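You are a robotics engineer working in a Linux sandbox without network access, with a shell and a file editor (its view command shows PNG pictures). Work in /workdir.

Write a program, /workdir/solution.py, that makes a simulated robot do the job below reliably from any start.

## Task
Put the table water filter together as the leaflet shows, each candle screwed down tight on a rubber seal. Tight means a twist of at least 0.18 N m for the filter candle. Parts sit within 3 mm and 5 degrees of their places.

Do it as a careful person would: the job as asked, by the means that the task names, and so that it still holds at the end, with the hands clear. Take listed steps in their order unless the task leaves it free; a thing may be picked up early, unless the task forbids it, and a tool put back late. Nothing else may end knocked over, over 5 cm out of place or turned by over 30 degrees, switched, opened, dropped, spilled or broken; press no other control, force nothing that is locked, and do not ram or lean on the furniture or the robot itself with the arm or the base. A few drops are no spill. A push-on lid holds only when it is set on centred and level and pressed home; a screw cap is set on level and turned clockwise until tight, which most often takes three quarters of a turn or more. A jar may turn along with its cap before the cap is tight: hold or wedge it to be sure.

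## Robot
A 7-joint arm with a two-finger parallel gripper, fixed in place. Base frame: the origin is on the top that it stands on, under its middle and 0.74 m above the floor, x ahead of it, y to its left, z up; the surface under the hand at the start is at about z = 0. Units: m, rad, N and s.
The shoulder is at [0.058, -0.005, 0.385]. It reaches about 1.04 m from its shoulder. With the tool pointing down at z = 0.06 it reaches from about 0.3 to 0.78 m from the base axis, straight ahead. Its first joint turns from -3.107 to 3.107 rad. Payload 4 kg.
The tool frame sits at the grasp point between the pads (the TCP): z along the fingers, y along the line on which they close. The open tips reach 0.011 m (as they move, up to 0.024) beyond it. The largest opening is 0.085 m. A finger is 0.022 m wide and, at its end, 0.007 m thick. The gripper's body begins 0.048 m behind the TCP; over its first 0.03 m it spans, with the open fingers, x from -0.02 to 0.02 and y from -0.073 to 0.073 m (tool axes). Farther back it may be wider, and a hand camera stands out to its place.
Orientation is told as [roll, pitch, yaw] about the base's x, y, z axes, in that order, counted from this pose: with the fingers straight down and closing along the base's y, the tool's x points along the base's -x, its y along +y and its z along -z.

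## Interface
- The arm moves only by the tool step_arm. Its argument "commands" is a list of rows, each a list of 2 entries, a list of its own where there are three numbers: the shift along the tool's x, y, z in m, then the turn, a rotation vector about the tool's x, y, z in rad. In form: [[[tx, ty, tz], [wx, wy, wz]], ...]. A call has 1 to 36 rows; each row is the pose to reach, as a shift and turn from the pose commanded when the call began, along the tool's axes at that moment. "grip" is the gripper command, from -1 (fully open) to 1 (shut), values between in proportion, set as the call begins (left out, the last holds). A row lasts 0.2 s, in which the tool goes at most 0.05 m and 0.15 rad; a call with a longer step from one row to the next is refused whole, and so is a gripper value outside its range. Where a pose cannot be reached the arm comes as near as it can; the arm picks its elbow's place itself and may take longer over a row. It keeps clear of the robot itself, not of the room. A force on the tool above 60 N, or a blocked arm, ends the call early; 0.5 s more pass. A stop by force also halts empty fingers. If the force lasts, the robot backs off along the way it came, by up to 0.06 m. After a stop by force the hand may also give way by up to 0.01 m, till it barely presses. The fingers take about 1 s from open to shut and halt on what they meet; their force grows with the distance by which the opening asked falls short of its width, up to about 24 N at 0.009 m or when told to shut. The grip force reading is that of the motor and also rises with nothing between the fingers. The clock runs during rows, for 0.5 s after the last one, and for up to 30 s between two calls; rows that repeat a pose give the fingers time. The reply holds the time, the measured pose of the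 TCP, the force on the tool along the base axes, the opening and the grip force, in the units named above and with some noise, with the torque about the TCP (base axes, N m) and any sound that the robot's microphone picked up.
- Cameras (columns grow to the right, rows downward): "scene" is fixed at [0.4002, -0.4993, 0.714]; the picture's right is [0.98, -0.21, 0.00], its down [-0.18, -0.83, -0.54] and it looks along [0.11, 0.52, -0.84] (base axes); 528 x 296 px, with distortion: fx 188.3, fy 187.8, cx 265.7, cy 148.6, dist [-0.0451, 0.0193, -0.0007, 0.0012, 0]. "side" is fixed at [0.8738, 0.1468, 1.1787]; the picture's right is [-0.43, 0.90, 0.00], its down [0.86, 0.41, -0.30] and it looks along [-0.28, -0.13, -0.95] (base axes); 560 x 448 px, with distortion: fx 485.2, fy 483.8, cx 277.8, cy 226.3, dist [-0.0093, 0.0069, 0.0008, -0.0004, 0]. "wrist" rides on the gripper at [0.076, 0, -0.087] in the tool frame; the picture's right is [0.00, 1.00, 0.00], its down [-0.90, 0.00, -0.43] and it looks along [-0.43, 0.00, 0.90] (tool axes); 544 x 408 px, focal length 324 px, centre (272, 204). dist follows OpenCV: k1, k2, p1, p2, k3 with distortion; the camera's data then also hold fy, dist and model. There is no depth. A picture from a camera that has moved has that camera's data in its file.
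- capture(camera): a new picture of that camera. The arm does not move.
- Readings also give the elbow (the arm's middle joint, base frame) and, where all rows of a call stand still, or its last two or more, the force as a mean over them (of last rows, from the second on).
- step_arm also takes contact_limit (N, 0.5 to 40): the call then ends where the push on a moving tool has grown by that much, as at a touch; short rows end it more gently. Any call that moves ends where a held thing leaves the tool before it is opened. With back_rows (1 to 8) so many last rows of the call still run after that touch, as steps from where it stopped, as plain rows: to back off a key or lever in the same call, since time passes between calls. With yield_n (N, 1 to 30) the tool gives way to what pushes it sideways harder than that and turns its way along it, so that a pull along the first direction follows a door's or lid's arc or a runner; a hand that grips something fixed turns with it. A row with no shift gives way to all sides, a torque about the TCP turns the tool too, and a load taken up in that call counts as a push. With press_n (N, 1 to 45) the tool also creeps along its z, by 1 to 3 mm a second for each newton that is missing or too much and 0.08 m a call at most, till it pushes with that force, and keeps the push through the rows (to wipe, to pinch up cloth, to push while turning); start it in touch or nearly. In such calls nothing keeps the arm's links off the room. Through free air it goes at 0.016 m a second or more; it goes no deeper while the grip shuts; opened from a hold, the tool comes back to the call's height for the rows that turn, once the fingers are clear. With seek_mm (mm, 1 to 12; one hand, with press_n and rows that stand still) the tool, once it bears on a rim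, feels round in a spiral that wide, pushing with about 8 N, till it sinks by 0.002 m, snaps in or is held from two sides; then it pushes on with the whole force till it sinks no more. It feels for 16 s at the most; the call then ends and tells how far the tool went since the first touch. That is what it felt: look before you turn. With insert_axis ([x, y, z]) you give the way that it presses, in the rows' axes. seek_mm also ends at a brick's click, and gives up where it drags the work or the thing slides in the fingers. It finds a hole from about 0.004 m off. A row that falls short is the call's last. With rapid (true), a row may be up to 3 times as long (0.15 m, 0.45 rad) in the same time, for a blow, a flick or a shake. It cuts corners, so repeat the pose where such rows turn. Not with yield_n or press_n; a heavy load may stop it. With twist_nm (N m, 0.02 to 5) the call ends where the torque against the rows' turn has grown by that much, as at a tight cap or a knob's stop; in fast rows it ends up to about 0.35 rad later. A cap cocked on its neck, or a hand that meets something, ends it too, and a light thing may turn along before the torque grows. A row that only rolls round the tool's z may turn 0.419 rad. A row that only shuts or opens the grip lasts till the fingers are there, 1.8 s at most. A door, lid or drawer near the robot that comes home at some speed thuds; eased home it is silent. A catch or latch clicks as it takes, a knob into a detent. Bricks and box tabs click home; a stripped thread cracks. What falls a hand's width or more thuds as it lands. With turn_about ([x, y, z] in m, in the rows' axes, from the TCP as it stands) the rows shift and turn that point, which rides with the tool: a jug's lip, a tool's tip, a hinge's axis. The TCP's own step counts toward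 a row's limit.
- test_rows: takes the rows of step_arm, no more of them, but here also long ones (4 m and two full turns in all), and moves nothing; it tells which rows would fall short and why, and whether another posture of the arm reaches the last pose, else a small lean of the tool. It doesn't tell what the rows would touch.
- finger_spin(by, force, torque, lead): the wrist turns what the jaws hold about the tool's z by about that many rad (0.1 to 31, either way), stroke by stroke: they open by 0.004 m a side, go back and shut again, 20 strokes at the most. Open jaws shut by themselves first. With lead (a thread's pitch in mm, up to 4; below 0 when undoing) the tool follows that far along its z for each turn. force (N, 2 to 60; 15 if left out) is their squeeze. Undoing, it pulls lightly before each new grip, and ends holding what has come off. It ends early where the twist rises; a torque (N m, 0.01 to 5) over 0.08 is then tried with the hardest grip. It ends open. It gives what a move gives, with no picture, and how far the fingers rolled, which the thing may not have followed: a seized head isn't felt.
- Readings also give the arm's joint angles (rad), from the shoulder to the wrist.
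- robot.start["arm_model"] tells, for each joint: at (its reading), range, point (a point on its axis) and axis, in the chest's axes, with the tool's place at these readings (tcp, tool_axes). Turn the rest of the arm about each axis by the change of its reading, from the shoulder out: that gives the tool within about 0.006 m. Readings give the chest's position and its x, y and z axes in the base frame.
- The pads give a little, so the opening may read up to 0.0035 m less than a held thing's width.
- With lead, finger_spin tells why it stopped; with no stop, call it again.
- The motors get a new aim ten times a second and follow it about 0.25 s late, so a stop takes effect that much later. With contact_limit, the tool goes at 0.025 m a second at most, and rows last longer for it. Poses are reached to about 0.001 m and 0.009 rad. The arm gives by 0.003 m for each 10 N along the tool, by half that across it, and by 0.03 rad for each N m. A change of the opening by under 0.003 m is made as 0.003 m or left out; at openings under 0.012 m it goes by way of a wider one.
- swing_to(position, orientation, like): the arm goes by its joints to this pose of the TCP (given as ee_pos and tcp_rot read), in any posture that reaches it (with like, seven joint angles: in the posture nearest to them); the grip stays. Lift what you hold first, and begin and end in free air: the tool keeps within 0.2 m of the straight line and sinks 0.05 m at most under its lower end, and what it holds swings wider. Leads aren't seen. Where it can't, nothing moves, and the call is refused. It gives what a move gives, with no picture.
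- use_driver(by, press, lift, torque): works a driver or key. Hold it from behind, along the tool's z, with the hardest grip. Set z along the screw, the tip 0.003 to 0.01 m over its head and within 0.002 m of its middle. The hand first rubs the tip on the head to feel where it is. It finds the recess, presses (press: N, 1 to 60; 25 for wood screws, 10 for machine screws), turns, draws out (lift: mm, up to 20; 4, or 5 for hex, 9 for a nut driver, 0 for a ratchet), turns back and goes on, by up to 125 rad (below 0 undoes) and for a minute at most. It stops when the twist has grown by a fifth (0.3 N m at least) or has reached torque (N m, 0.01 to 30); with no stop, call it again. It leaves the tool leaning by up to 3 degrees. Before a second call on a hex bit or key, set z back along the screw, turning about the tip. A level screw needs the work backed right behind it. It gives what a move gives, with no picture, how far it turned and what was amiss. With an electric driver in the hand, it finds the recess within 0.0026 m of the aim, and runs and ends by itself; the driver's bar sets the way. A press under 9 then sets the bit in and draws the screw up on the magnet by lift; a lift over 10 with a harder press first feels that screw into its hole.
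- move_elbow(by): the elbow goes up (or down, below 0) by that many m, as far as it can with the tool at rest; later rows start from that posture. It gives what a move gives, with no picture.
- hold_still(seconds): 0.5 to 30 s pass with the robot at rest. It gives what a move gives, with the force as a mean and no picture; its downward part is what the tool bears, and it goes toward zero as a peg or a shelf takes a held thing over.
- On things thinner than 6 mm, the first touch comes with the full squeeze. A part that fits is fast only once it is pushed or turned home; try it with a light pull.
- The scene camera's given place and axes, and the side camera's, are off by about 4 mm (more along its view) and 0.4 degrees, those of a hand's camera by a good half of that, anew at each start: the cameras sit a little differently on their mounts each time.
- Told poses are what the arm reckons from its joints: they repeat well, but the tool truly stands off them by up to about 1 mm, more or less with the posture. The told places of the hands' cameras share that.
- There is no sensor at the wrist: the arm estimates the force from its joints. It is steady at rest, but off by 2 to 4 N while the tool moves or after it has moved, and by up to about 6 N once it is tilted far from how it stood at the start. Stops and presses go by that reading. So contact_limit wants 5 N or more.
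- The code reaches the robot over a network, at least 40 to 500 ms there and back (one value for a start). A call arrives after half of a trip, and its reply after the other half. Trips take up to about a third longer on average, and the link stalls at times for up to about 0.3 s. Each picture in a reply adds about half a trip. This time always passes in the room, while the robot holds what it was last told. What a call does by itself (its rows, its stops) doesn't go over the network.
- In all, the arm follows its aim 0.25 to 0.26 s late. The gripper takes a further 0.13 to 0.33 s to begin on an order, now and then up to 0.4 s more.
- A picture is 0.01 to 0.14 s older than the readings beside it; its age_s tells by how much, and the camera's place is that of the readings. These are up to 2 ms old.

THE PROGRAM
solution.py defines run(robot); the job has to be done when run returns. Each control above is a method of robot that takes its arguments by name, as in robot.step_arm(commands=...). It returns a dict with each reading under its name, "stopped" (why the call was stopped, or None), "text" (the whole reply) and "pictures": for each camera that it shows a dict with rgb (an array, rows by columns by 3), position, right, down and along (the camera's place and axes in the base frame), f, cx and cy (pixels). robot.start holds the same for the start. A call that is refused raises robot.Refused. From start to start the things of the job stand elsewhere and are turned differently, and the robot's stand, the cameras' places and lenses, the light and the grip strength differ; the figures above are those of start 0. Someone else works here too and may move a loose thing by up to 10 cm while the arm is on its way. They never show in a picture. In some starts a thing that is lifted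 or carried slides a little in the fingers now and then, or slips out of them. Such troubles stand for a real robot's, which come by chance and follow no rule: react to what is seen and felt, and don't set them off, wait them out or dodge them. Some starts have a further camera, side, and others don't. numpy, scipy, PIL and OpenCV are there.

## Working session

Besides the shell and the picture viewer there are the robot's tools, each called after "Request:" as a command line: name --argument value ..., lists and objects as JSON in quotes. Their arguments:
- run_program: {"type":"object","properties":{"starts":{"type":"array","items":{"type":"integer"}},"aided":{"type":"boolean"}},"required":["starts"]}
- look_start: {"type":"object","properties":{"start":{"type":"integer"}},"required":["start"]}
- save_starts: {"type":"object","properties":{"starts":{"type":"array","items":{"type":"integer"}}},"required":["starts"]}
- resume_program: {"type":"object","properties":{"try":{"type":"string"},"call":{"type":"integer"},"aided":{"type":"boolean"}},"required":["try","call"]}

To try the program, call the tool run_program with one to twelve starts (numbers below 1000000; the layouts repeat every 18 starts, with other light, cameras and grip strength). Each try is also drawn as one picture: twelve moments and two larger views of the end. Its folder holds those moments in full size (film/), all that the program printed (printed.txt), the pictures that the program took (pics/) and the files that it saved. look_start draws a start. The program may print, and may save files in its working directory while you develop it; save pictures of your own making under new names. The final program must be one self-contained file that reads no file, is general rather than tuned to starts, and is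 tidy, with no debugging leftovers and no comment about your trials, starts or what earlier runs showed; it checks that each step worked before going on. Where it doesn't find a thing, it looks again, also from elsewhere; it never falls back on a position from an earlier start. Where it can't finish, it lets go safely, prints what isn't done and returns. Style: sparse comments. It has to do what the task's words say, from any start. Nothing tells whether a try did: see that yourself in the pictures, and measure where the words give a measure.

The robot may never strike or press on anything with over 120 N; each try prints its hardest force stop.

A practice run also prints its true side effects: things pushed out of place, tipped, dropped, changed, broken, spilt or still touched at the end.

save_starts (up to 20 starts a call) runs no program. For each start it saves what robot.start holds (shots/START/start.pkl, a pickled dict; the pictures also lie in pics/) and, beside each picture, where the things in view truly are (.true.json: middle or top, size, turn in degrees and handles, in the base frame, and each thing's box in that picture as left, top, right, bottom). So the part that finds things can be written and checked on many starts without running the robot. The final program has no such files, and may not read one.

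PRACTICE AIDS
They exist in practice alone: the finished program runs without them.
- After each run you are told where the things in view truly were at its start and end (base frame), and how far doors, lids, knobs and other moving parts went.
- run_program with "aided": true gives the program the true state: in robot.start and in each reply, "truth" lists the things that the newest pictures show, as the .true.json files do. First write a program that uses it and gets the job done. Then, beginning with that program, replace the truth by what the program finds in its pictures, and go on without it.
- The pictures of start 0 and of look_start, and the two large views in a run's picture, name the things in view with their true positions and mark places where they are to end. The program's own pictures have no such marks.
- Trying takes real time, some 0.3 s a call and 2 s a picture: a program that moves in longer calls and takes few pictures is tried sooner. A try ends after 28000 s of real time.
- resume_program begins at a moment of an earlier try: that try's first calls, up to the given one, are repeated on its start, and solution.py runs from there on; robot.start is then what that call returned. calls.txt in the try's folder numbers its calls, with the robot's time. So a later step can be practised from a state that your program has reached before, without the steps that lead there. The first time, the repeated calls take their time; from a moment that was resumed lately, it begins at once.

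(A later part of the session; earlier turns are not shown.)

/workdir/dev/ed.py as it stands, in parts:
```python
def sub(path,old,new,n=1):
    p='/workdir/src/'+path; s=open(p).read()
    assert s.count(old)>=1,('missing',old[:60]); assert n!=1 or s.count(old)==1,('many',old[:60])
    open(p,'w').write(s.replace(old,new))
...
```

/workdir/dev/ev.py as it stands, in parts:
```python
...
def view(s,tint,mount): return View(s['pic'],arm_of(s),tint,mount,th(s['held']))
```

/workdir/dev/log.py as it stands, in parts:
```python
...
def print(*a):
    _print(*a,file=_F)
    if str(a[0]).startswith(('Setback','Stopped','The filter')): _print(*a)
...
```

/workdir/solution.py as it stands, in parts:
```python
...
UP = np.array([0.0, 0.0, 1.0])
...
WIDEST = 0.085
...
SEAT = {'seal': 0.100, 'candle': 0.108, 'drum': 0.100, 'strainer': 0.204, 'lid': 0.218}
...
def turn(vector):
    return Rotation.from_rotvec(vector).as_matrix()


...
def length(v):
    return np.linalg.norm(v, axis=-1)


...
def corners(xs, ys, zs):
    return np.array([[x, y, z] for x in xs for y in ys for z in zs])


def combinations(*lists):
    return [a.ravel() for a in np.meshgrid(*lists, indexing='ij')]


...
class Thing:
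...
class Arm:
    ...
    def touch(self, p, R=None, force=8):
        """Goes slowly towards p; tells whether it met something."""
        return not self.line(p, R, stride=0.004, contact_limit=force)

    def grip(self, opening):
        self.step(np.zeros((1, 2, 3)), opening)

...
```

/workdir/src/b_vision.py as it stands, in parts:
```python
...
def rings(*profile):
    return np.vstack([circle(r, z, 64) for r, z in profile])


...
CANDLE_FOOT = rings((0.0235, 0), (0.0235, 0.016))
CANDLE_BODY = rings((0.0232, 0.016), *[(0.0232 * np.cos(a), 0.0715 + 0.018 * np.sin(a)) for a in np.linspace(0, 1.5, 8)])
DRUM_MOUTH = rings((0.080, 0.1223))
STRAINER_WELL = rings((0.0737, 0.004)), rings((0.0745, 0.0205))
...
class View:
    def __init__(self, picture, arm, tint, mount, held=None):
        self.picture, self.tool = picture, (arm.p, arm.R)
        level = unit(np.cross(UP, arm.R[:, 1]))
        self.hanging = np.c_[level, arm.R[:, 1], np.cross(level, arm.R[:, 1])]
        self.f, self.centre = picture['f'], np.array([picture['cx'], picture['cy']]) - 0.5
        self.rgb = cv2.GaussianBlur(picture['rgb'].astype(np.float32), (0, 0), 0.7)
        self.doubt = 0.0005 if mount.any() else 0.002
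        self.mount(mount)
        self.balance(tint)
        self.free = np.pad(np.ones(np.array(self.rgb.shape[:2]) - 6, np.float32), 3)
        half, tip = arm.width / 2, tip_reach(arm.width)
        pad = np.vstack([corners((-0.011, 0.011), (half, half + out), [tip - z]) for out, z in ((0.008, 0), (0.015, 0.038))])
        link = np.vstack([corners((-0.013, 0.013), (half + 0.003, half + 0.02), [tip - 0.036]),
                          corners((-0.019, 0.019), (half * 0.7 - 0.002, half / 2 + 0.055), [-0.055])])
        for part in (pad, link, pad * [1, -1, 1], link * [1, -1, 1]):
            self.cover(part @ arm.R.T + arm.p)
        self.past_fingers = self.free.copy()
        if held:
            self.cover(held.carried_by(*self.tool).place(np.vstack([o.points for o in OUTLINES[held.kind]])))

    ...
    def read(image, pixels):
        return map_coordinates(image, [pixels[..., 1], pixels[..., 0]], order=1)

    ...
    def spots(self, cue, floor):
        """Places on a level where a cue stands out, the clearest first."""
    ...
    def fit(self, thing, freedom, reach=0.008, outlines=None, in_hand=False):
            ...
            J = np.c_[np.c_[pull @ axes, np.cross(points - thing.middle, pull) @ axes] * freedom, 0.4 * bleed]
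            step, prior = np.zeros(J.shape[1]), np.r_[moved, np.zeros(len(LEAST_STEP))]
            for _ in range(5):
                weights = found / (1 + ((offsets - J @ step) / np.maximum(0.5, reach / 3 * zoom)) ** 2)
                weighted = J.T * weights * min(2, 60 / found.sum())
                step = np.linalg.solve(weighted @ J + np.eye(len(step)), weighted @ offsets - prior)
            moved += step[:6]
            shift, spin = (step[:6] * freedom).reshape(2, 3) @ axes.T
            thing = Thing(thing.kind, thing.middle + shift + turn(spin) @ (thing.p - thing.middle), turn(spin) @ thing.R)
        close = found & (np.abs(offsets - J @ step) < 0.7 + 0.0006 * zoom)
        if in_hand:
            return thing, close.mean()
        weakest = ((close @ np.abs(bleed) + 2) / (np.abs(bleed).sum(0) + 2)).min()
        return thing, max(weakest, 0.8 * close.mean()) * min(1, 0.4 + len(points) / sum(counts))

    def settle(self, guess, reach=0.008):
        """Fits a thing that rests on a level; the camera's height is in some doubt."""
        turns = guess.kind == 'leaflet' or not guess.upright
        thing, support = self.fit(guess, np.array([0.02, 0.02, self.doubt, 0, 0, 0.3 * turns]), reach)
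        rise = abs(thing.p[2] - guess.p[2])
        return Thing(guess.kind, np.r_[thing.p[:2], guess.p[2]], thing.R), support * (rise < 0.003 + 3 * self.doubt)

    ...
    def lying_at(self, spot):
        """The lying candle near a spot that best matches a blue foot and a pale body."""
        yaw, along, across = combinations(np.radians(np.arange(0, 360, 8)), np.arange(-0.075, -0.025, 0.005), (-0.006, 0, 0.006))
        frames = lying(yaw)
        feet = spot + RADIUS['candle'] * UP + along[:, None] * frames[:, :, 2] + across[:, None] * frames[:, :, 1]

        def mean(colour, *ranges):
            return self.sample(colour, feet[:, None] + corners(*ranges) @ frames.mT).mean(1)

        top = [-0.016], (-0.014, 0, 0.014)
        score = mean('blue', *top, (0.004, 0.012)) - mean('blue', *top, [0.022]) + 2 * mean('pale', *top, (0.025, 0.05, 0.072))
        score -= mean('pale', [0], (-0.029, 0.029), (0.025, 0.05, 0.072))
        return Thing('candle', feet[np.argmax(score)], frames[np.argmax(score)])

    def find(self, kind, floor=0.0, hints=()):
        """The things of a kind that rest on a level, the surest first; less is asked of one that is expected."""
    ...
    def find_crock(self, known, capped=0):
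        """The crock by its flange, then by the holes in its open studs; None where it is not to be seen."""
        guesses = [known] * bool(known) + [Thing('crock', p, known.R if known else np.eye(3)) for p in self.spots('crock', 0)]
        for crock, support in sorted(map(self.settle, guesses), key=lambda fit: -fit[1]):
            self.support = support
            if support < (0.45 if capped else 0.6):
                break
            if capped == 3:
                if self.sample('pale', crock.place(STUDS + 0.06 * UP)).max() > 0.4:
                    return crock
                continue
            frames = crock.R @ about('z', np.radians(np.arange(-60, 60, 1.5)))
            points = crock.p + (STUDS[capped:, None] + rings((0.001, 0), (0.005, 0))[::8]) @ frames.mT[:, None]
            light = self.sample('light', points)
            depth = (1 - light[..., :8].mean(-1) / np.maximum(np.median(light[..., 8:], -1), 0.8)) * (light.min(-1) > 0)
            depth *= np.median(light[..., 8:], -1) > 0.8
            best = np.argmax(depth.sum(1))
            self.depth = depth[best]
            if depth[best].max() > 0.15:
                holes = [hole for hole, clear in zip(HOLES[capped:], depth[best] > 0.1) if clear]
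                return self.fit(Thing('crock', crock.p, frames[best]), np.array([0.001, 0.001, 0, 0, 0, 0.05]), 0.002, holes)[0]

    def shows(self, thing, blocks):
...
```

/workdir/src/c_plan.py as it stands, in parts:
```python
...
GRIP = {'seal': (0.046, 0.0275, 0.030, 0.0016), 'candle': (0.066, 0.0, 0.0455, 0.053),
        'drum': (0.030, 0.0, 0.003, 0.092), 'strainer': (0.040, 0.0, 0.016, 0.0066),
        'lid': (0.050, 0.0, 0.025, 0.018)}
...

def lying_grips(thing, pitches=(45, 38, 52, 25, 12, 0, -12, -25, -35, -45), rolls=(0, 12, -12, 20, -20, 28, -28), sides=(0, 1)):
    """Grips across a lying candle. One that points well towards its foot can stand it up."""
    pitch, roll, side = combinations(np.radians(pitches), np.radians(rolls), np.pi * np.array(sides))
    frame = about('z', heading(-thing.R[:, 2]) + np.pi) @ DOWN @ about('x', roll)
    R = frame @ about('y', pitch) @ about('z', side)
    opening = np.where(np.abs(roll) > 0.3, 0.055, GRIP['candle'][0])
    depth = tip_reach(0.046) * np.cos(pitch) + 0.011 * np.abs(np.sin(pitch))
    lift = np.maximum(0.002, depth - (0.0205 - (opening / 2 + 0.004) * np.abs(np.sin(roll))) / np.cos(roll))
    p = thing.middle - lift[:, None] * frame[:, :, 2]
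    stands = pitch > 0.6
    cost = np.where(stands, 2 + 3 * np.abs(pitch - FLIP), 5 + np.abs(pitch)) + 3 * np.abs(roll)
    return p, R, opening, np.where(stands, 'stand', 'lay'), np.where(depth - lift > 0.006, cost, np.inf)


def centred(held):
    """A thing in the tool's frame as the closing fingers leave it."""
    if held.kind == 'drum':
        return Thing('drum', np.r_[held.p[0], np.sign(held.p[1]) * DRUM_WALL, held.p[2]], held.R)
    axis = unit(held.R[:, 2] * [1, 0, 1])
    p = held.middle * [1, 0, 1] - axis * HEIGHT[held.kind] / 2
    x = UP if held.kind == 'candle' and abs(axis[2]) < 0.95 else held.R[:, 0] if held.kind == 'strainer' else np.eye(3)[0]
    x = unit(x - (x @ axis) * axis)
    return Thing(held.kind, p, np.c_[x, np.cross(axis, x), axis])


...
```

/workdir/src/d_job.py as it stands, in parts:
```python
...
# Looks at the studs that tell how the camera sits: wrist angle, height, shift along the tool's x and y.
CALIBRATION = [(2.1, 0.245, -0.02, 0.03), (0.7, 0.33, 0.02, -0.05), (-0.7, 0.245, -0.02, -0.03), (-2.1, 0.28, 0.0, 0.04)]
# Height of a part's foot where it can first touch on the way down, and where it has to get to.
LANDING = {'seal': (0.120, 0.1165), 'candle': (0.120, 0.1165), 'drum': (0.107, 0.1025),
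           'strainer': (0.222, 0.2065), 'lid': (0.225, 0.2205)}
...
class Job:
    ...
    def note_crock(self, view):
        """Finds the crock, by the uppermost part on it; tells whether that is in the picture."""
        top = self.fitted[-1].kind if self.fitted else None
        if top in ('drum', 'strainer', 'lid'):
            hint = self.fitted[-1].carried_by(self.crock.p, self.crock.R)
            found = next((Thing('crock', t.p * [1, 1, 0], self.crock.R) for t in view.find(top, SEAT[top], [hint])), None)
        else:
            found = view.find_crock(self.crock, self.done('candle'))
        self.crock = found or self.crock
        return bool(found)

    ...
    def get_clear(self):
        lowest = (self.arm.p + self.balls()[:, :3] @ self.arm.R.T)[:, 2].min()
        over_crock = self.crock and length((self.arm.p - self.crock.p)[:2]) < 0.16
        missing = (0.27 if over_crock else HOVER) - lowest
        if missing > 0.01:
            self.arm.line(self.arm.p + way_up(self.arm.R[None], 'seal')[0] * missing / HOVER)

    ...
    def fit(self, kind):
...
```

```bash
cd /workdir && sed -n 271,540p src/d_job.py; cat dev/log.py
```

```text
            arm.grip(grasp.opening)
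        self.planner.failed.append((p, R))
        arm.line(p + grasp.away, stride=0.02)
        self.loose = [t for t in self.loose if t is not grasp.thing]
        self.search(kind, grasp.thing.middle)
        return False

    def tool_for(self, place):
        """The tool pose that brings the held thing to a place, with as little roll as may be."""
        R = place.R @ self.held.R.T
        return place.p - R @ self.held.p, R

    def let_go(self, way):
        self.arm.grip(GRIP[self.held.kind][0])
        self.held = None
        self.rise(way)

    def set_down(self, upright=True, keep_clear=()):
        arm, kind = self.arm, self.held.kind
        place = self.planner.spot(self.held, self.table, self.blocks() + list(keep_clear), self.crock.p, upright)
        p, R = self.tool_for(place)
        away = way_up(R[None], kind)[0]
        self.travel(p + away, R)
        try:
            self.check_hold()
        except BadGrip:
            pass
        p, R = self.tool_for(place)
        arm.touch(p + away * 0.01 / HOVER, R, force=15) or arm.touch(p - 0.005 * UP, force=6)
        self.let_go(away)
        self.loose.append(place)
        self.note(self.eye.look(), kind)

    def make_room(self, thing):
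        """Moves the part aside that keeps the hand from a thing."""
        for other in sorted(self.loose, key=lambda t: length(t.middle - thing.middle)):
            if other is not thing and np.isfinite(self.planner.grasp(thing, self.blocks(thing, other)).cost):
                grasp = self.planner.grasp(other, self.blocks(other))
                if np.isfinite(grasp.cost):
                    if self.pick(grasp):
                        self.set_down(grasp.then != 'lay', other.blocks() + [block(thing.middle, 0.12, 0.05)])
                    return
        raise Setback(f'the hand cannot get at the {thing.kind}')

    def fetch(self, kind):
        """Gets a part into the hand, upright and in a grip that it can be fitted with."""
        for _ in range(10):
            grasp = self.best_grasp(kind)
            if not np.isfinite(grasp.cost):
                self.make_room(grasp.thing)
            elif self.pick(grasp):
                if grasp.then == 'mount':
                    return
                self.set_down(grasp.then == 'stand')
        raise Setback(f'the {kind} could not be taken up')

    # -------- fitting

    def seat(self, kind, height):
        """Where the next part of a kind belongs."""
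        return np.r_[self.crock.place(STUDS[self.done(kind)] if COUNT[kind] > 1 else np.zeros(3))[:2], height]

    def land(self, kind):
        """Brings the held part over its seat and lowers it till it sits there."""
        arm = self.arm
        if self.held.kind != kind or -self.held.R[2, 2] < np.cos(0.15 if kind == 'candle' else 0.5):
            raise BadGrip(f'the {kind} is not held ready')
        first, home = LANDING[kind]
        frames = self.crock.R @ about('z', np.array([-np.pi / 2, np.pi / 2]) if kind == 'strainer' else YAWS)
        places = np.tile(self.seat(kind, first), (len(frames), 1))
        cost = self.planner.putting(self.held, places, frames, self.blocks(self.crock), HOVER * UP)
        if not np.isfinite(cost.min()):
            raise BadGrip(f'the {kind} cannot be brought to its seat in this grip')
        frame = frames[np.argmin(cost)]

        def over(gap):
            return self.tool_for(Thing(kind, self.seat(kind, first + gap), frame))

        self.travel(*over(0.11 if kind in ('candle', 'drum') else 0.07))
        view, before = self.check_hold(), self.crock
        if COUNT[kind] > 1 and not self.note_crock(view):
            self.over_crock()
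            raise Setback('the crock has moved')
        if length(self.crock.p - before.p) > 0.005:
            self.moved(arm.line(*over(arm.p[2] - over(0)[0][2])))
        self.moved(not arm.touch(*over(0.03), force=10))
        self.check_hold()
        self.moved(not arm.touch(*over(0.008), force=10))
        p, width = over(0)[0], arm.width
        met = arm.touch(p + (home - first - 0.008) * UP, force={'seal': 12, 'candle': 8}.get(kind, 6))
        foot = first + arm.p[2] - p[2]
        print('landed', kind, foot, met)
        self.moved(True)
        # A seal widens as the stud enters it.
        seated = foot < home or arm.width > width + 0.0008 if kind == 'seal' else foot < home and met
        if not seated:
            self.rise()
            raise Setback(f'the {kind} did not find its seat')

    def looks_at_seat(self, kind):
        """Pictures of a part on its seat: from where the hand is, then from other sides."""
        yield self.eye.look()
        for wrist in (0.0, 1.5, -1.5):
            self.travel(*self.looking_down(self.seat(kind, 0), wrist, SEAT[kind] + HEIGHT[kind] + 0.12), opening=WIDEST)
            yield self.eye.look()

    def lost(self, kind):
        self.on_seat = False
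        self.search(kind, self.crock.p)
        return Setback(f'the {kind} is not on its seat')

    def confirm(self, kind):
        """Checks in a picture that the part sits in its place, and counts it as fitted."""
        seat = Thing(kind, self.seat(kind, SEAT[kind]))
        for view in self.looks_at_seat(kind):
            found, support = view.settle(seat, 0.003)
            print('confirm', kind, round(support, 2), np.round((found.p - seat.p) * 1e3, 1))
            if support > 0.5 and length(found.p - seat.p) < 0.003:
                break
        else:
            raise self.lost(kind)
        self.fitted.append(seat.seen_from(self.crock.p, self.crock.R))
        self.on_seat, before = False, self.crock
        self.note_crock(view)
        if COUNT[kind] == 1:
            self.crock = Thing('crock', (self.crock.p + before.p) / 2, before.R)
        elif self.done('candle') == 3:
            self.crock.R = about('z', heading(found.p - self.crock.p) - heading(STUDS[2]))

    def push_seal(self):
        """Pushes the seal down its stud with a finger on either side."""
        arm = self.arm
        for view in self.looks_at_seat('seal'):
            self.note_crock(view)
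            hints = [Thing('seal', self.seat('seal', z)) for z in (0.116, 0.108, DECK)]
            if any(support > 0.55 and length(t.p - hint.p) < 0.005 for hint in hints for t, support in [view.settle(hint, 0.004)]):
                break
        else:
            raise self.lost('seal')
        R, bottom = plumb(arm.R), self.seat('seal', DECK + HEIGHT['seal'] + tip_reach(0.018))
        arm.line(bottom + 0.05 * UP, R, opening=0.018, rest=4)
        arm.touch(bottom + 0.02 * UP, R)
        home = False
        for force in (25, 40):
            arm.touch(bottom - 0.00045 * force * UP, force=force)
            home = arm.p[2] < bottom[2] + 0.0015
            if home:
                break
        print('pushed', force, arm.p[2] - bottom[2])
        arm.line(bottom + 0.03 * UP) or arm.line(bottom + 0.03 * UP)
        arm.line(bottom + 0.1 * UP, opening=0.06, rest=2)
        if not home:
            raise Setback('the seal is not pushed home')

    def centre_on_candle(self, turned):
        """Sets the open hand plumb round the candle; the crock may have given way to the last stroke."""
        foot = max(SEAT['candle'], SEAT['candle'] + PITCH * (THREAD - turned) / (2 * np.pi))
        expected = Thing('candle', self.seat('candle', foot))
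        found, support = self.eye.look().settle(expected, 0.004)
        print('centre', round(turned, 2), round(support, 2), np.round((found.p - expected.p) * 1e3, 1))
        if support > 0.5:
            self.crock = Thing('crock', self.crock.p + found.p - expected.p, self.crock.R)
        _, _, width, low = GRIP['candle']
        self.arm.line(self.seat('candle', foot + low + tip_reach(width)), plumb(self.arm.R))

    def twist_on(self):
        """Turns on in small steps while the twist builds up; single readings of it are noisy."""
        felt = []
        while len(felt) < 2 or len(felt) < 6 and np.mean(felt[-2:]) < 0.4:
            felt.append(self.arm.twist_after(0.035))
        return np.mean(felt[-2:])

    def screw_down(self):
        """Turns the candle on its stud, stroke by stroke; tells whether it came tight."""
        arm, turned, tight = self.arm, 0.0, False
        room = max(0.5, STROKE / 2 + arm.q[6])
        pivot = dict(axis=-self.held.R[:, 2], turn_about=self.held.p.tolist())
        while turned < 2 * THREAD:
            brisk = turned < THREAD - 1.2
            angle = min(room, min(THREAD - 1 - turned, STROKE / 2) if brisk else 1.7)
            rolled = arm.roll(angle, 0.14 if brisk else 0.05, PITCH * angle / (2 * np.pi),
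                              twist_nm=0.3 if brisk else 0.2, **pivot)
            stopped, before = arm.stopped, arm.R
            twist = self.twist_on() if stopped else 0.0
            rolled = max(0.1, rolled + rotvec(before.T @ arm.R)[2])
            turned, room = turned + rolled, room - rolled
            if room > 0.2 and (not stopped or brisk and twist < 0.15):
                continue
            # The reading drifts, so the candle's share of the twist is what goes away on letting go.
            arm.grip(0.058)
            was_tight, tight = tight, stopped and twist - np.mean([arm.twist_after(0) for _ in range(3)]) > 0.27
            print('release', round(turned, 2), twist, tight)
            self.centre_on_candle(turned)
            if tight and (was_tight or not brisk):
                print('turned', turned)
                return True
            if room < 1.5:
                room -= arm.roll(-STROKE / 2, 0.15)
                room -= arm.roll(room - STROKE, 0.15)
            arm.grip(0.0)
            pivot = {}
        return False

    def fit(self, kind):
        if not self.on_seat:
            if not self.held:
                self.fetch(kind)
            self.land(kind)
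            fast = kind != 'candle' or self.screw_down()
            self.on_seat = True
            self.let_go((0.07 if kind == 'seal' else HOVER) * UP)
            if not fast:
                raise Stuck('a candle does not come tight')
        if kind == 'seal':
            self.push_seal()
        self.confirm(kind)

    def insist(self, step, *args):
        regrip = True
        for attempt in range(ATTEMPTS):
            try:
                if self.held and regrip:
                    self.set_down(self.held.carried_by(self.arm.p, self.arm.R).upright)
                    self.over_crock()
                return step(*args)
            except (Setback, self.arm.robot.Refused) as setback:
                print(f'Setback: {setback}')
                regrip = isinstance(setback, BadGrip) or attempt % 2
                self.get_clear()
        raise Stuck('too many setbacks')

    def assemble(self):
        self.insist(self.survey)
        self.insist(self.calibrate)
        for kind in SEAT:
            for _ in range(COUNT[kind]):
                self.insist(self.fit, kind)

    def withdraw(self):
        if self.held:
            try:
                self.set_down(self.held.carried_by(self.arm.p, self.arm.R).upright)
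            except (Setback, self.arm.robot.Refused):
                self.arm.touch(self.arm.p * [1, 1, 0], force=6)
                self.held = None
                self.arm.grip(WIDEST)
        self.get_clear()


def run(robot):
    job = Job(robot)
    try:
        job.assemble()
        print('The filter is put together.')
    except Stuck as reason:
        left = [f'{kind} ({COUNT[kind] - job.done(kind)})' for kind in SEAT if job.done(kind) < COUNT[kind]]
        print(f'Stopped: {reason}. Not fitted: {", ".join(left)}.')
    job.withdraw()


# ---- dev: logging
import pickle, time, sys, traceback
_F=open('log.txt','w',buffering=1); _print=print
def print(*a):
    _print(*a,file=_F)
    if str(a[0]).startswith(('Setback','Stopped','The filter')): _print(*a)
SHOTS=[]; _T0=time.time(); _JOB=[None]
def _who(skip=('step','follow','line','read','_who','wrap_','moved','run_through','touch','settle','call','<genexpr>','<listcomp>')):
    f=sys._getframe(2); out=[]
    while f and len(out)<3:
        if f.f_code.co_name not in skip: out.append(f.f_code.co_name)
        f=f.f_back
    return '<'.join(out)
class Spy:
    def __init__(s,r): s.r=r; s.start=r.start; s.Refused=r.Refused; s.last=r.start; s.n=0
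    def call(s,name,**k):
        s.n+=1; L=s.last=getattr(s.r,name)(**k)
        extra=' | '.join(l for l in L['text'].split('\n') if l.split(':')[0] not in ('time','ee_pos','tcp_rot','wrist_force','torque','width','gripper_force','joint angles','elbow','chest position','chest axes','mean force','joints allow a turn about the tool\'s z of'))
        print(f"{s.n:3d} t{L['time']:.0f}/{time.time()-_T0:.0f} {_who()} n{len(k.get('commands',[]))} p{L['ee_pos']} q{np.round(L['joint angles'],2).tolist()} F{L['wrist_force']} Tz{L['torque'][2]} w{L['width']} g{L['gripper_force']} {extra[:200]}".replace(', ',' '))
        return L
    def step_arm(s,**k): return s.call('step_arm',**k)
    def swing_to(s,**k): return s.call('swing_to',**k)
    def finger_spin(s,**k): return s.call('finger_spin',**k)
    def capture(s,**k):
        s.n+=1; r=s.r.capture(**k); j=_JOB[0]; pic=dict(r['pictures'][k['camera']])
        tt=lambda t:None if t is None else (t.kind,t.p,t.R)
        pic['rgb']=cv2.imencode('.png',pic['rgb'])[1]
        SHOTS.append(dict(n=s.n,who=_who(),pic=pic,p=j.arm.p,R=j.arm.R,width=j.arm.width,held=tt(j.held),fitted=[tt(t) for t in j.fitted],crock=tt(j.crock),leaflet=tt(j.leaflet),loose=[tt(t) for t in j.loose],mount=getattr(j.eye,'mount',None),truth=r.get('truth')))
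        print(f'{s.n:3d} picture {len(SHOTS)-1} {_who()}')
        return r
_init=Job.__init__
def _init2(s,r): _init(s,r); _JOB[0]=s
Job.__init__=_init2
_run=run
def run(robot):
    try: (globals().get('dev_run') or _run)(Spy(robot))
    except Exception: traceback.print_exc(file=sys.stdout)
    finally: pickle.dump(SHOTS,open('shots.pkl','wb'))
```

```bash
cd /workdir && grep -h "^leaflet" runs/020_*/log.txt; grep -h "^Setback\|^Stopped" runs/020_*/log.txt | sort | uniq -c; ls runs/020_start32 | head -20; grep -n "picture" runs/020_start32/log.txt | head -8; ls runs/020_start32/pics | head -12
```

```text
leaflet 0.9017341040462428 [ 0.39655043 -0.53724505  0.        ] 129.92440871179997
leaflet 0.9347826086956522 [ 0.31850635 -0.39670872  0.        ] 135.16649867611127
leaflet 0.9884393063583815 [ 0.70808813 -0.14023524  0.        ] 177.24531299110606
leaflet 0.9235294117647059 [ 0.35748878 -0.4729507   0.        ] 134.8701024304794
leaflet 0.9875 [0.35695526 0.2381607  0.        ] 1.152517327140898
leaflet 0.8263473053892215 [ 0.28733155 -0.36145239  0.        ] 138.3166168582515
leaflet 0.9213888888888889 [ 0.42023097 -0.4397271   0.        ] 138.8693320164083
leaflet 0.9653179190751445 [ 0.45551669 -0.53074267  0.        ] 139.6655145518534
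      3 Setback: the seal is not in the hand
      2 Setback: the strainer is not in the hand
calls.txt
film
film.png
log.txt
pics
printed.txt
shots.pkl
solution.py
3:  3 picture 0 look<views<survey
5:  5 picture 1 look<views<survey
7:  7 picture 2 look<views<survey
9:  9 picture 3 look<views<survey
11: 11 picture 4 look<views<survey
13: 13 picture 5 look<views<study
16: 15 picture 6 look<calibrate<insist
18: 17 picture 7 look<calibrate<insist
000_scene.json
000_scene.png
000_side.json
000_side.png
000_wrist.json
000_wrist.png
004_wrist.json
004_wrist.png
006_wrist.json
006_wrist.png
009_wrist.json
009_wrist.png
```

```bash
cd /workdir && python3 -c "
import cv2,glob
f=sorted(glob.glob('runs/020_start34/pics/*wrist.png'))
print(f[:9])
im=cv2.imread(f[6]); cv2.imwrite('/tmp/a.png',cv2.resize(im,None,fx=2,fy=2,interpolation=cv2.INTER_CUBIC))"
```

```text
['runs/020_start34/pics/000_wrist.png', 'runs/020_start34/pics/004_wrist.png', 'runs/020_start34/pics/006_wrist.png', 'runs/020_start34/pics/009_wrist.png', 'runs/020_start34/pics/011_wrist.png', 'runs/020_start34/pics/013_wrist.png', 'runs/020_start34/pics/016_wrist.png', 'runs/020_start34/pics/019_wrist.png', 'runs/020_start34/pics/022_wrist.png']
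```

View /tmp/a.png

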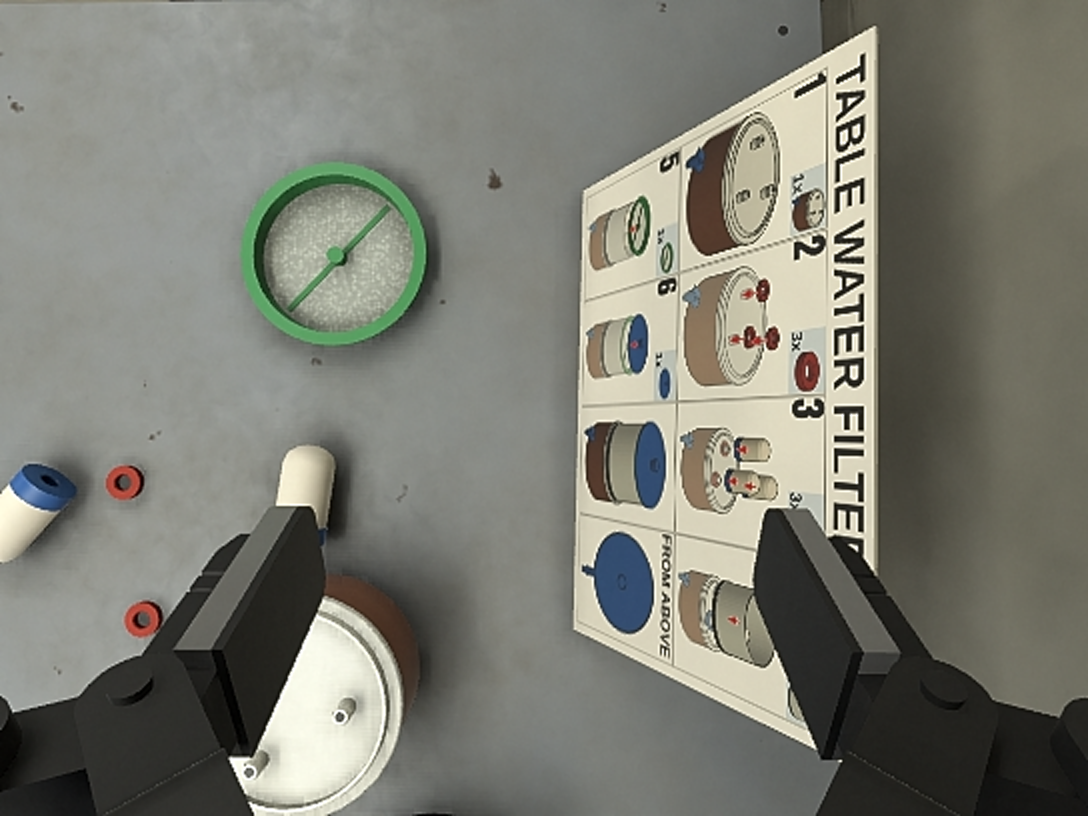

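```bash
cd /workdir && cp -r src dev/src_020 && cat > dev/build.py <<'E'
import sys,os,re
R='/workdir/'
parts=['src/a_base.py','src/b_vision.py','src/c_plan.py','src/d_job.py']
extra=sys.argv[1:]
if 'aid' in extra: parts.remove('src/b_vision.py')
s=''.join(open(R+p).read() for p in parts)
if not extra:
    dbg=re.compile(r"\s*(print\('(leaflet|in hand|bottom|landed|confirm|pushed|centre|release|turned)',|self\.support = |self\.depth = |found\[-1\]\.support = |self\.result = )")
    s='\n'.join(l for l in s.split('\n') if not dbg.match(l))
s+=''.join(open(R+'dev/%s.py'%e).read() for e in extra)
compile(s,'solution.py','exec'); open(R+'solution.py','w').write(s); print(len(s.split('\n')),'lines')
E
python3 - <<'E'
import sys; sys.path.insert(0,'/workdir/dev')
from ed import sub
import os; os.chdir('/workdir')
print(open('dev/ed.py').read())
E
python3 dev/build.py && grep -n "print(" solution.py; awk 'length>120{print FILENAME": "FNR": "length}' solution.py
python3 - <<'E'
import ast,re,collections
s=open('/workdir/solution.py').read(); t=ast.parse(s)
defs=set()
for n in ast.walk(t):
    if isinstance(n,(ast.FunctionDef,ast.ClassDef)): defs.add(n.name)
    if isinstance(n,(ast.Import,ast.ImportFrom)): defs|={a.asname or a.name for a in n.names}
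for n in t.body:
    if isinstance(n,ast.Assign):
        for x in n.targets:
            for y in ast.walk(x):
                if isinstance(y,ast.Name): defs.add(y.id)
print('unused', [d for d in defs if len(re.findall(r'\b'+d+r'\b',s))<2])
st=collections.Counter(); ld=collections.Counter()
for n in ast.walk(t):
    if isinstance(n,ast.Attribute): (st if isinstance(n.ctx,ast.Store) else ld)[n.attr]+=1
print('attrs never read',[a for a in st if not ld[a]])
for f in ast.walk(t):
    if isinstance(f,ast.FunctionDef):
        S={n.id for n in ast.walk(f) if isinstance(n,ast.Name) and isinstance(n.ctx,ast.Store)}|{a.arg for a in f.args.args}
        L={n.id for n in ast.walk(f) if isinstance(n,ast.Name) and isinstance(n.ctx,ast.Load)}
        u=S-L-{'_','self'}
        if u: print(f.name,u)
E
```

```text
def sub(path,old,new,n=1):
    p='/workdir/src/'+path; s=open(p).read()
    assert s.count(old)>=1,('missing',old[:60]); assert n!=1 or s.count(old)==1,('many',old[:60])
    open(p,'w').write(s.replace(old,new))
def cut(path,a,b,new):
    p='/workdir/src/'+path; s=open(p).read(); assert s.count(a)==1,('start',a,s.count(a)); i=s.index(a); j=s.index(b,i+1) if b else len(s)
    open(p,'w').write(s[:i]+new+s[j:])

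1390 lines
1114:                print(f'Setback: the hand met something by the {thing.kind}')
1358:                print(f'Setback: {setback}')
1385:        print('The filter is put together.')
1388:        print(f'Stopped: {reason}. Not fitted: {", ".join(left)}.')
solution.py: 334: 121
solution.py: 377: 125
solution.py: 525: 121
solution.py: 548: 129
solution.py: 556: 127
solution.py: 578: 126
solution.py: 594: 128
solution.py: 742: 128
solution.py: 762: 122
solution.py: 881: 121
solution.py: 940: 122
solution.py: 1271: 131
unused []
attrs never read []
```

```bash
cd /workdir && python3 - <<'E'
import sys; sys.path.insert(0,'/workdir/dev')
from ed import sub
sub('b_vision.py',"""CANDLE_BODY = rings((0.0232, 0.016), *[(0.0232 * np.cos(a), 0.0715 + 0.018 * np.sin(a)) for a in np.linspace(0, 1.5, 8)])
""","""CANDLE_DOME = [(0.0232 * np.cos(a), 0.0715 + 0.018 * np.sin(a)) for a in np.linspace(0, 1.5, 8)]
CANDLE_BODY = rings((0.0232, 0.016), *CANDLE_DOME)
""")
sub('b_vision.py',"""        pad = np.vstack([corners((-0.011, 0.011), (half, half + out), [tip - z]) for out, z in ((0.008, 0), (0.015, 0.038))])
""","""        pad = np.vstack([corners((-0.011, 0.011), (half, half + 0.008), [tip]),
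                         corners((-0.011, 0.011), (half, half + 0.015), [tip - 0.038])])
""")
sub('b_vision.py',"""            thing = Thing(thing.kind, thing.middle + shift + turn(spin) @ (thing.p - thing.middle), turn(spin) @ thing.R)
""","""            foot = thing.middle + shift + turn(spin) @ (thing.p - thing.middle)
            thing = Thing(thing.kind, foot, turn(spin) @ thing.R)
""")
sub('b_vision.py',"""        yaw, along, across = combinations(np.radians(np.arange(0, 360, 8)), np.arange(-0.075, -0.025, 0.005), (-0.006, 0, 0.006))
""","""        yaw, along, across = combinations(np.radians(np.arange(0, 360, 8)), np.arange(-0.075, -0.025, 0.005),
                                          (-0.006, 0, 0.006))
""")
sub('b_vision.py',"""        top = [-0.016], (-0.014, 0, 0.014)
        score = mean('blue', *top, (0.004, 0.012)) - mean('blue', *top, [0.022]) + 2 * mean('pale', *top, (0.025, 0.05, 0.072))
        score -= mean('pale', [0], (-0.029, 0.029), (0.025, 0.05, 0.072))
""","""        top, body = ([-0.016], (-0.014, 0, 0.014)), (0.025, 0.05, 0.072)
        score = mean('blue', *top, (0.004, 0.012)) - mean('blue', *top, [0.022])
        score += 2 * mean('pale', *top, body) - mean('pale', [0], (-0.029, 0.029), body)
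""")
sub('b_vision.py',"""        guesses = [known] * bool(known) + [Thing('crock', p, known.R if known else np.eye(3)) for p in self.spots('crock', 0)]
""","""        frame = known.R if known else np.eye(3)
        guesses = [known] * bool(known) + [Thing('crock', p, frame) for p in self.spots('crock', 0)]
""")
sub('b_vision.py',"""                return self.fit(Thing('crock', crock.p, frames[best]), np.array([0.001, 0.001, 0, 0, 0, 0.05]), 0.002, holes)[0]
""","""                freedom = np.array([0.001, 0.001, 0, 0, 0, 0.05])
                return self.fit(Thing('crock', crock.p, frames[best]), freedom, 0.002, holes)[0]
""")
sub('c_plan.py',"""def lying_grips(thing, pitches=(45, 38, 52, 25, 12, 0, -12, -25, -35, -45), rolls=(0, 12, -12, 20, -20, 28, -28), sides=(0, 1)):
""","""def lying_grips(thing, pitches=(45, 38, 52, 25, 12, 0, -12, -25, -35, -45),
                rolls=(0, 12, -12, 20, -20, 28, -28), sides=(0, 1)):
""")
sub('c_plan.py',"""    x = UP if held.kind == 'candle' and abs(axis[2]) < 0.95 else held.R[:, 0] if held.kind == 'strainer' else np.eye(3)[0]
""","""    x = held.R[:, 0] if held.kind == 'strainer' else np.eye(3)[0]
    if held.kind == 'candle' and abs(axis[2]) < 0.95:
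        x = UP
""")
sub('d_job.py',"""CALIBRATION = [(2.1, 0.245, -0.02, 0.03), (0.7, 0.33, 0.02, -0.05), (-0.7, 0.245, -0.02, -0.03), (-2.1, 0.28, 0.0, 0.04)]
""","""CALIBRATION = [(2.1, 0.245, -0.02, 0.03), (0.7, 0.33, 0.02, -0.05),
               (-0.7, 0.245, -0.02, -0.03), (-2.1, 0.28, 0.0, 0.04)]
""")
sub('d_job.py',"""            found = next((Thing('crock', t.p * [1, 1, 0], self.crock.R) for t in view.find(top, SEAT[top], [hint])), None)
""","""            tops = view.find(top, SEAT[top], [hint])
            found = Thing('crock', tops[0].p * [1, 1, 0], self.crock.R) if tops else None
""")
sub('d_job.py',"""            if any(support > 0.55 and length(t.p - hint.p) < 0.005 for hint in hints for t, support in [view.settle(hint, 0.004)]):
""","""            fits = [(hint, *view.settle(hint, 0.004)) for hint in hints]
            if any(support > 0.55 and length(seal.p - hint.p) < 0.005 for hint, seal, support in fits):
""")
sub('d_job.py',"""            except (Setback, self.arm.robot.Refused):
                self.arm.touch(self.arm.p * [1, 1, 0], force=6)
                self.held = None
                self.arm.grip(WIDEST)
        self.get_clear()
""","""            except (Setback, self.arm.robot.Refused) as setback:
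                print(f'Setback: {setback}')
        if self.held:
            self.arm.touch(self.arm.p * [1, 1, 0], force=6)
            self.arm.grip(GRIP[self.held.kind][0])
            self.held = None
        self.get_clear()
""")
E
python3 dev/build.py && awk 'length>120{print FILENAME": "FNR": "length}' solution.py; grep -n "#" solution.py | wc -l; grep -n -i "start\b\|trial\|layout\|truth\|open(" solution.py; python3 -c "import numpy; print(numpy.__version__)"; cp solution.py dev/final_v1.py
```

```text
1404 lines
19
186:    def __init__(self, start):
187:        model = start['arm_model']
188:        axes, origin = np.array(start['chest axes']), np.array(start['chest position'])
241:        self.model = Kinematics(robot.start)
242:        self.read(robot.start)
2.3.5
```

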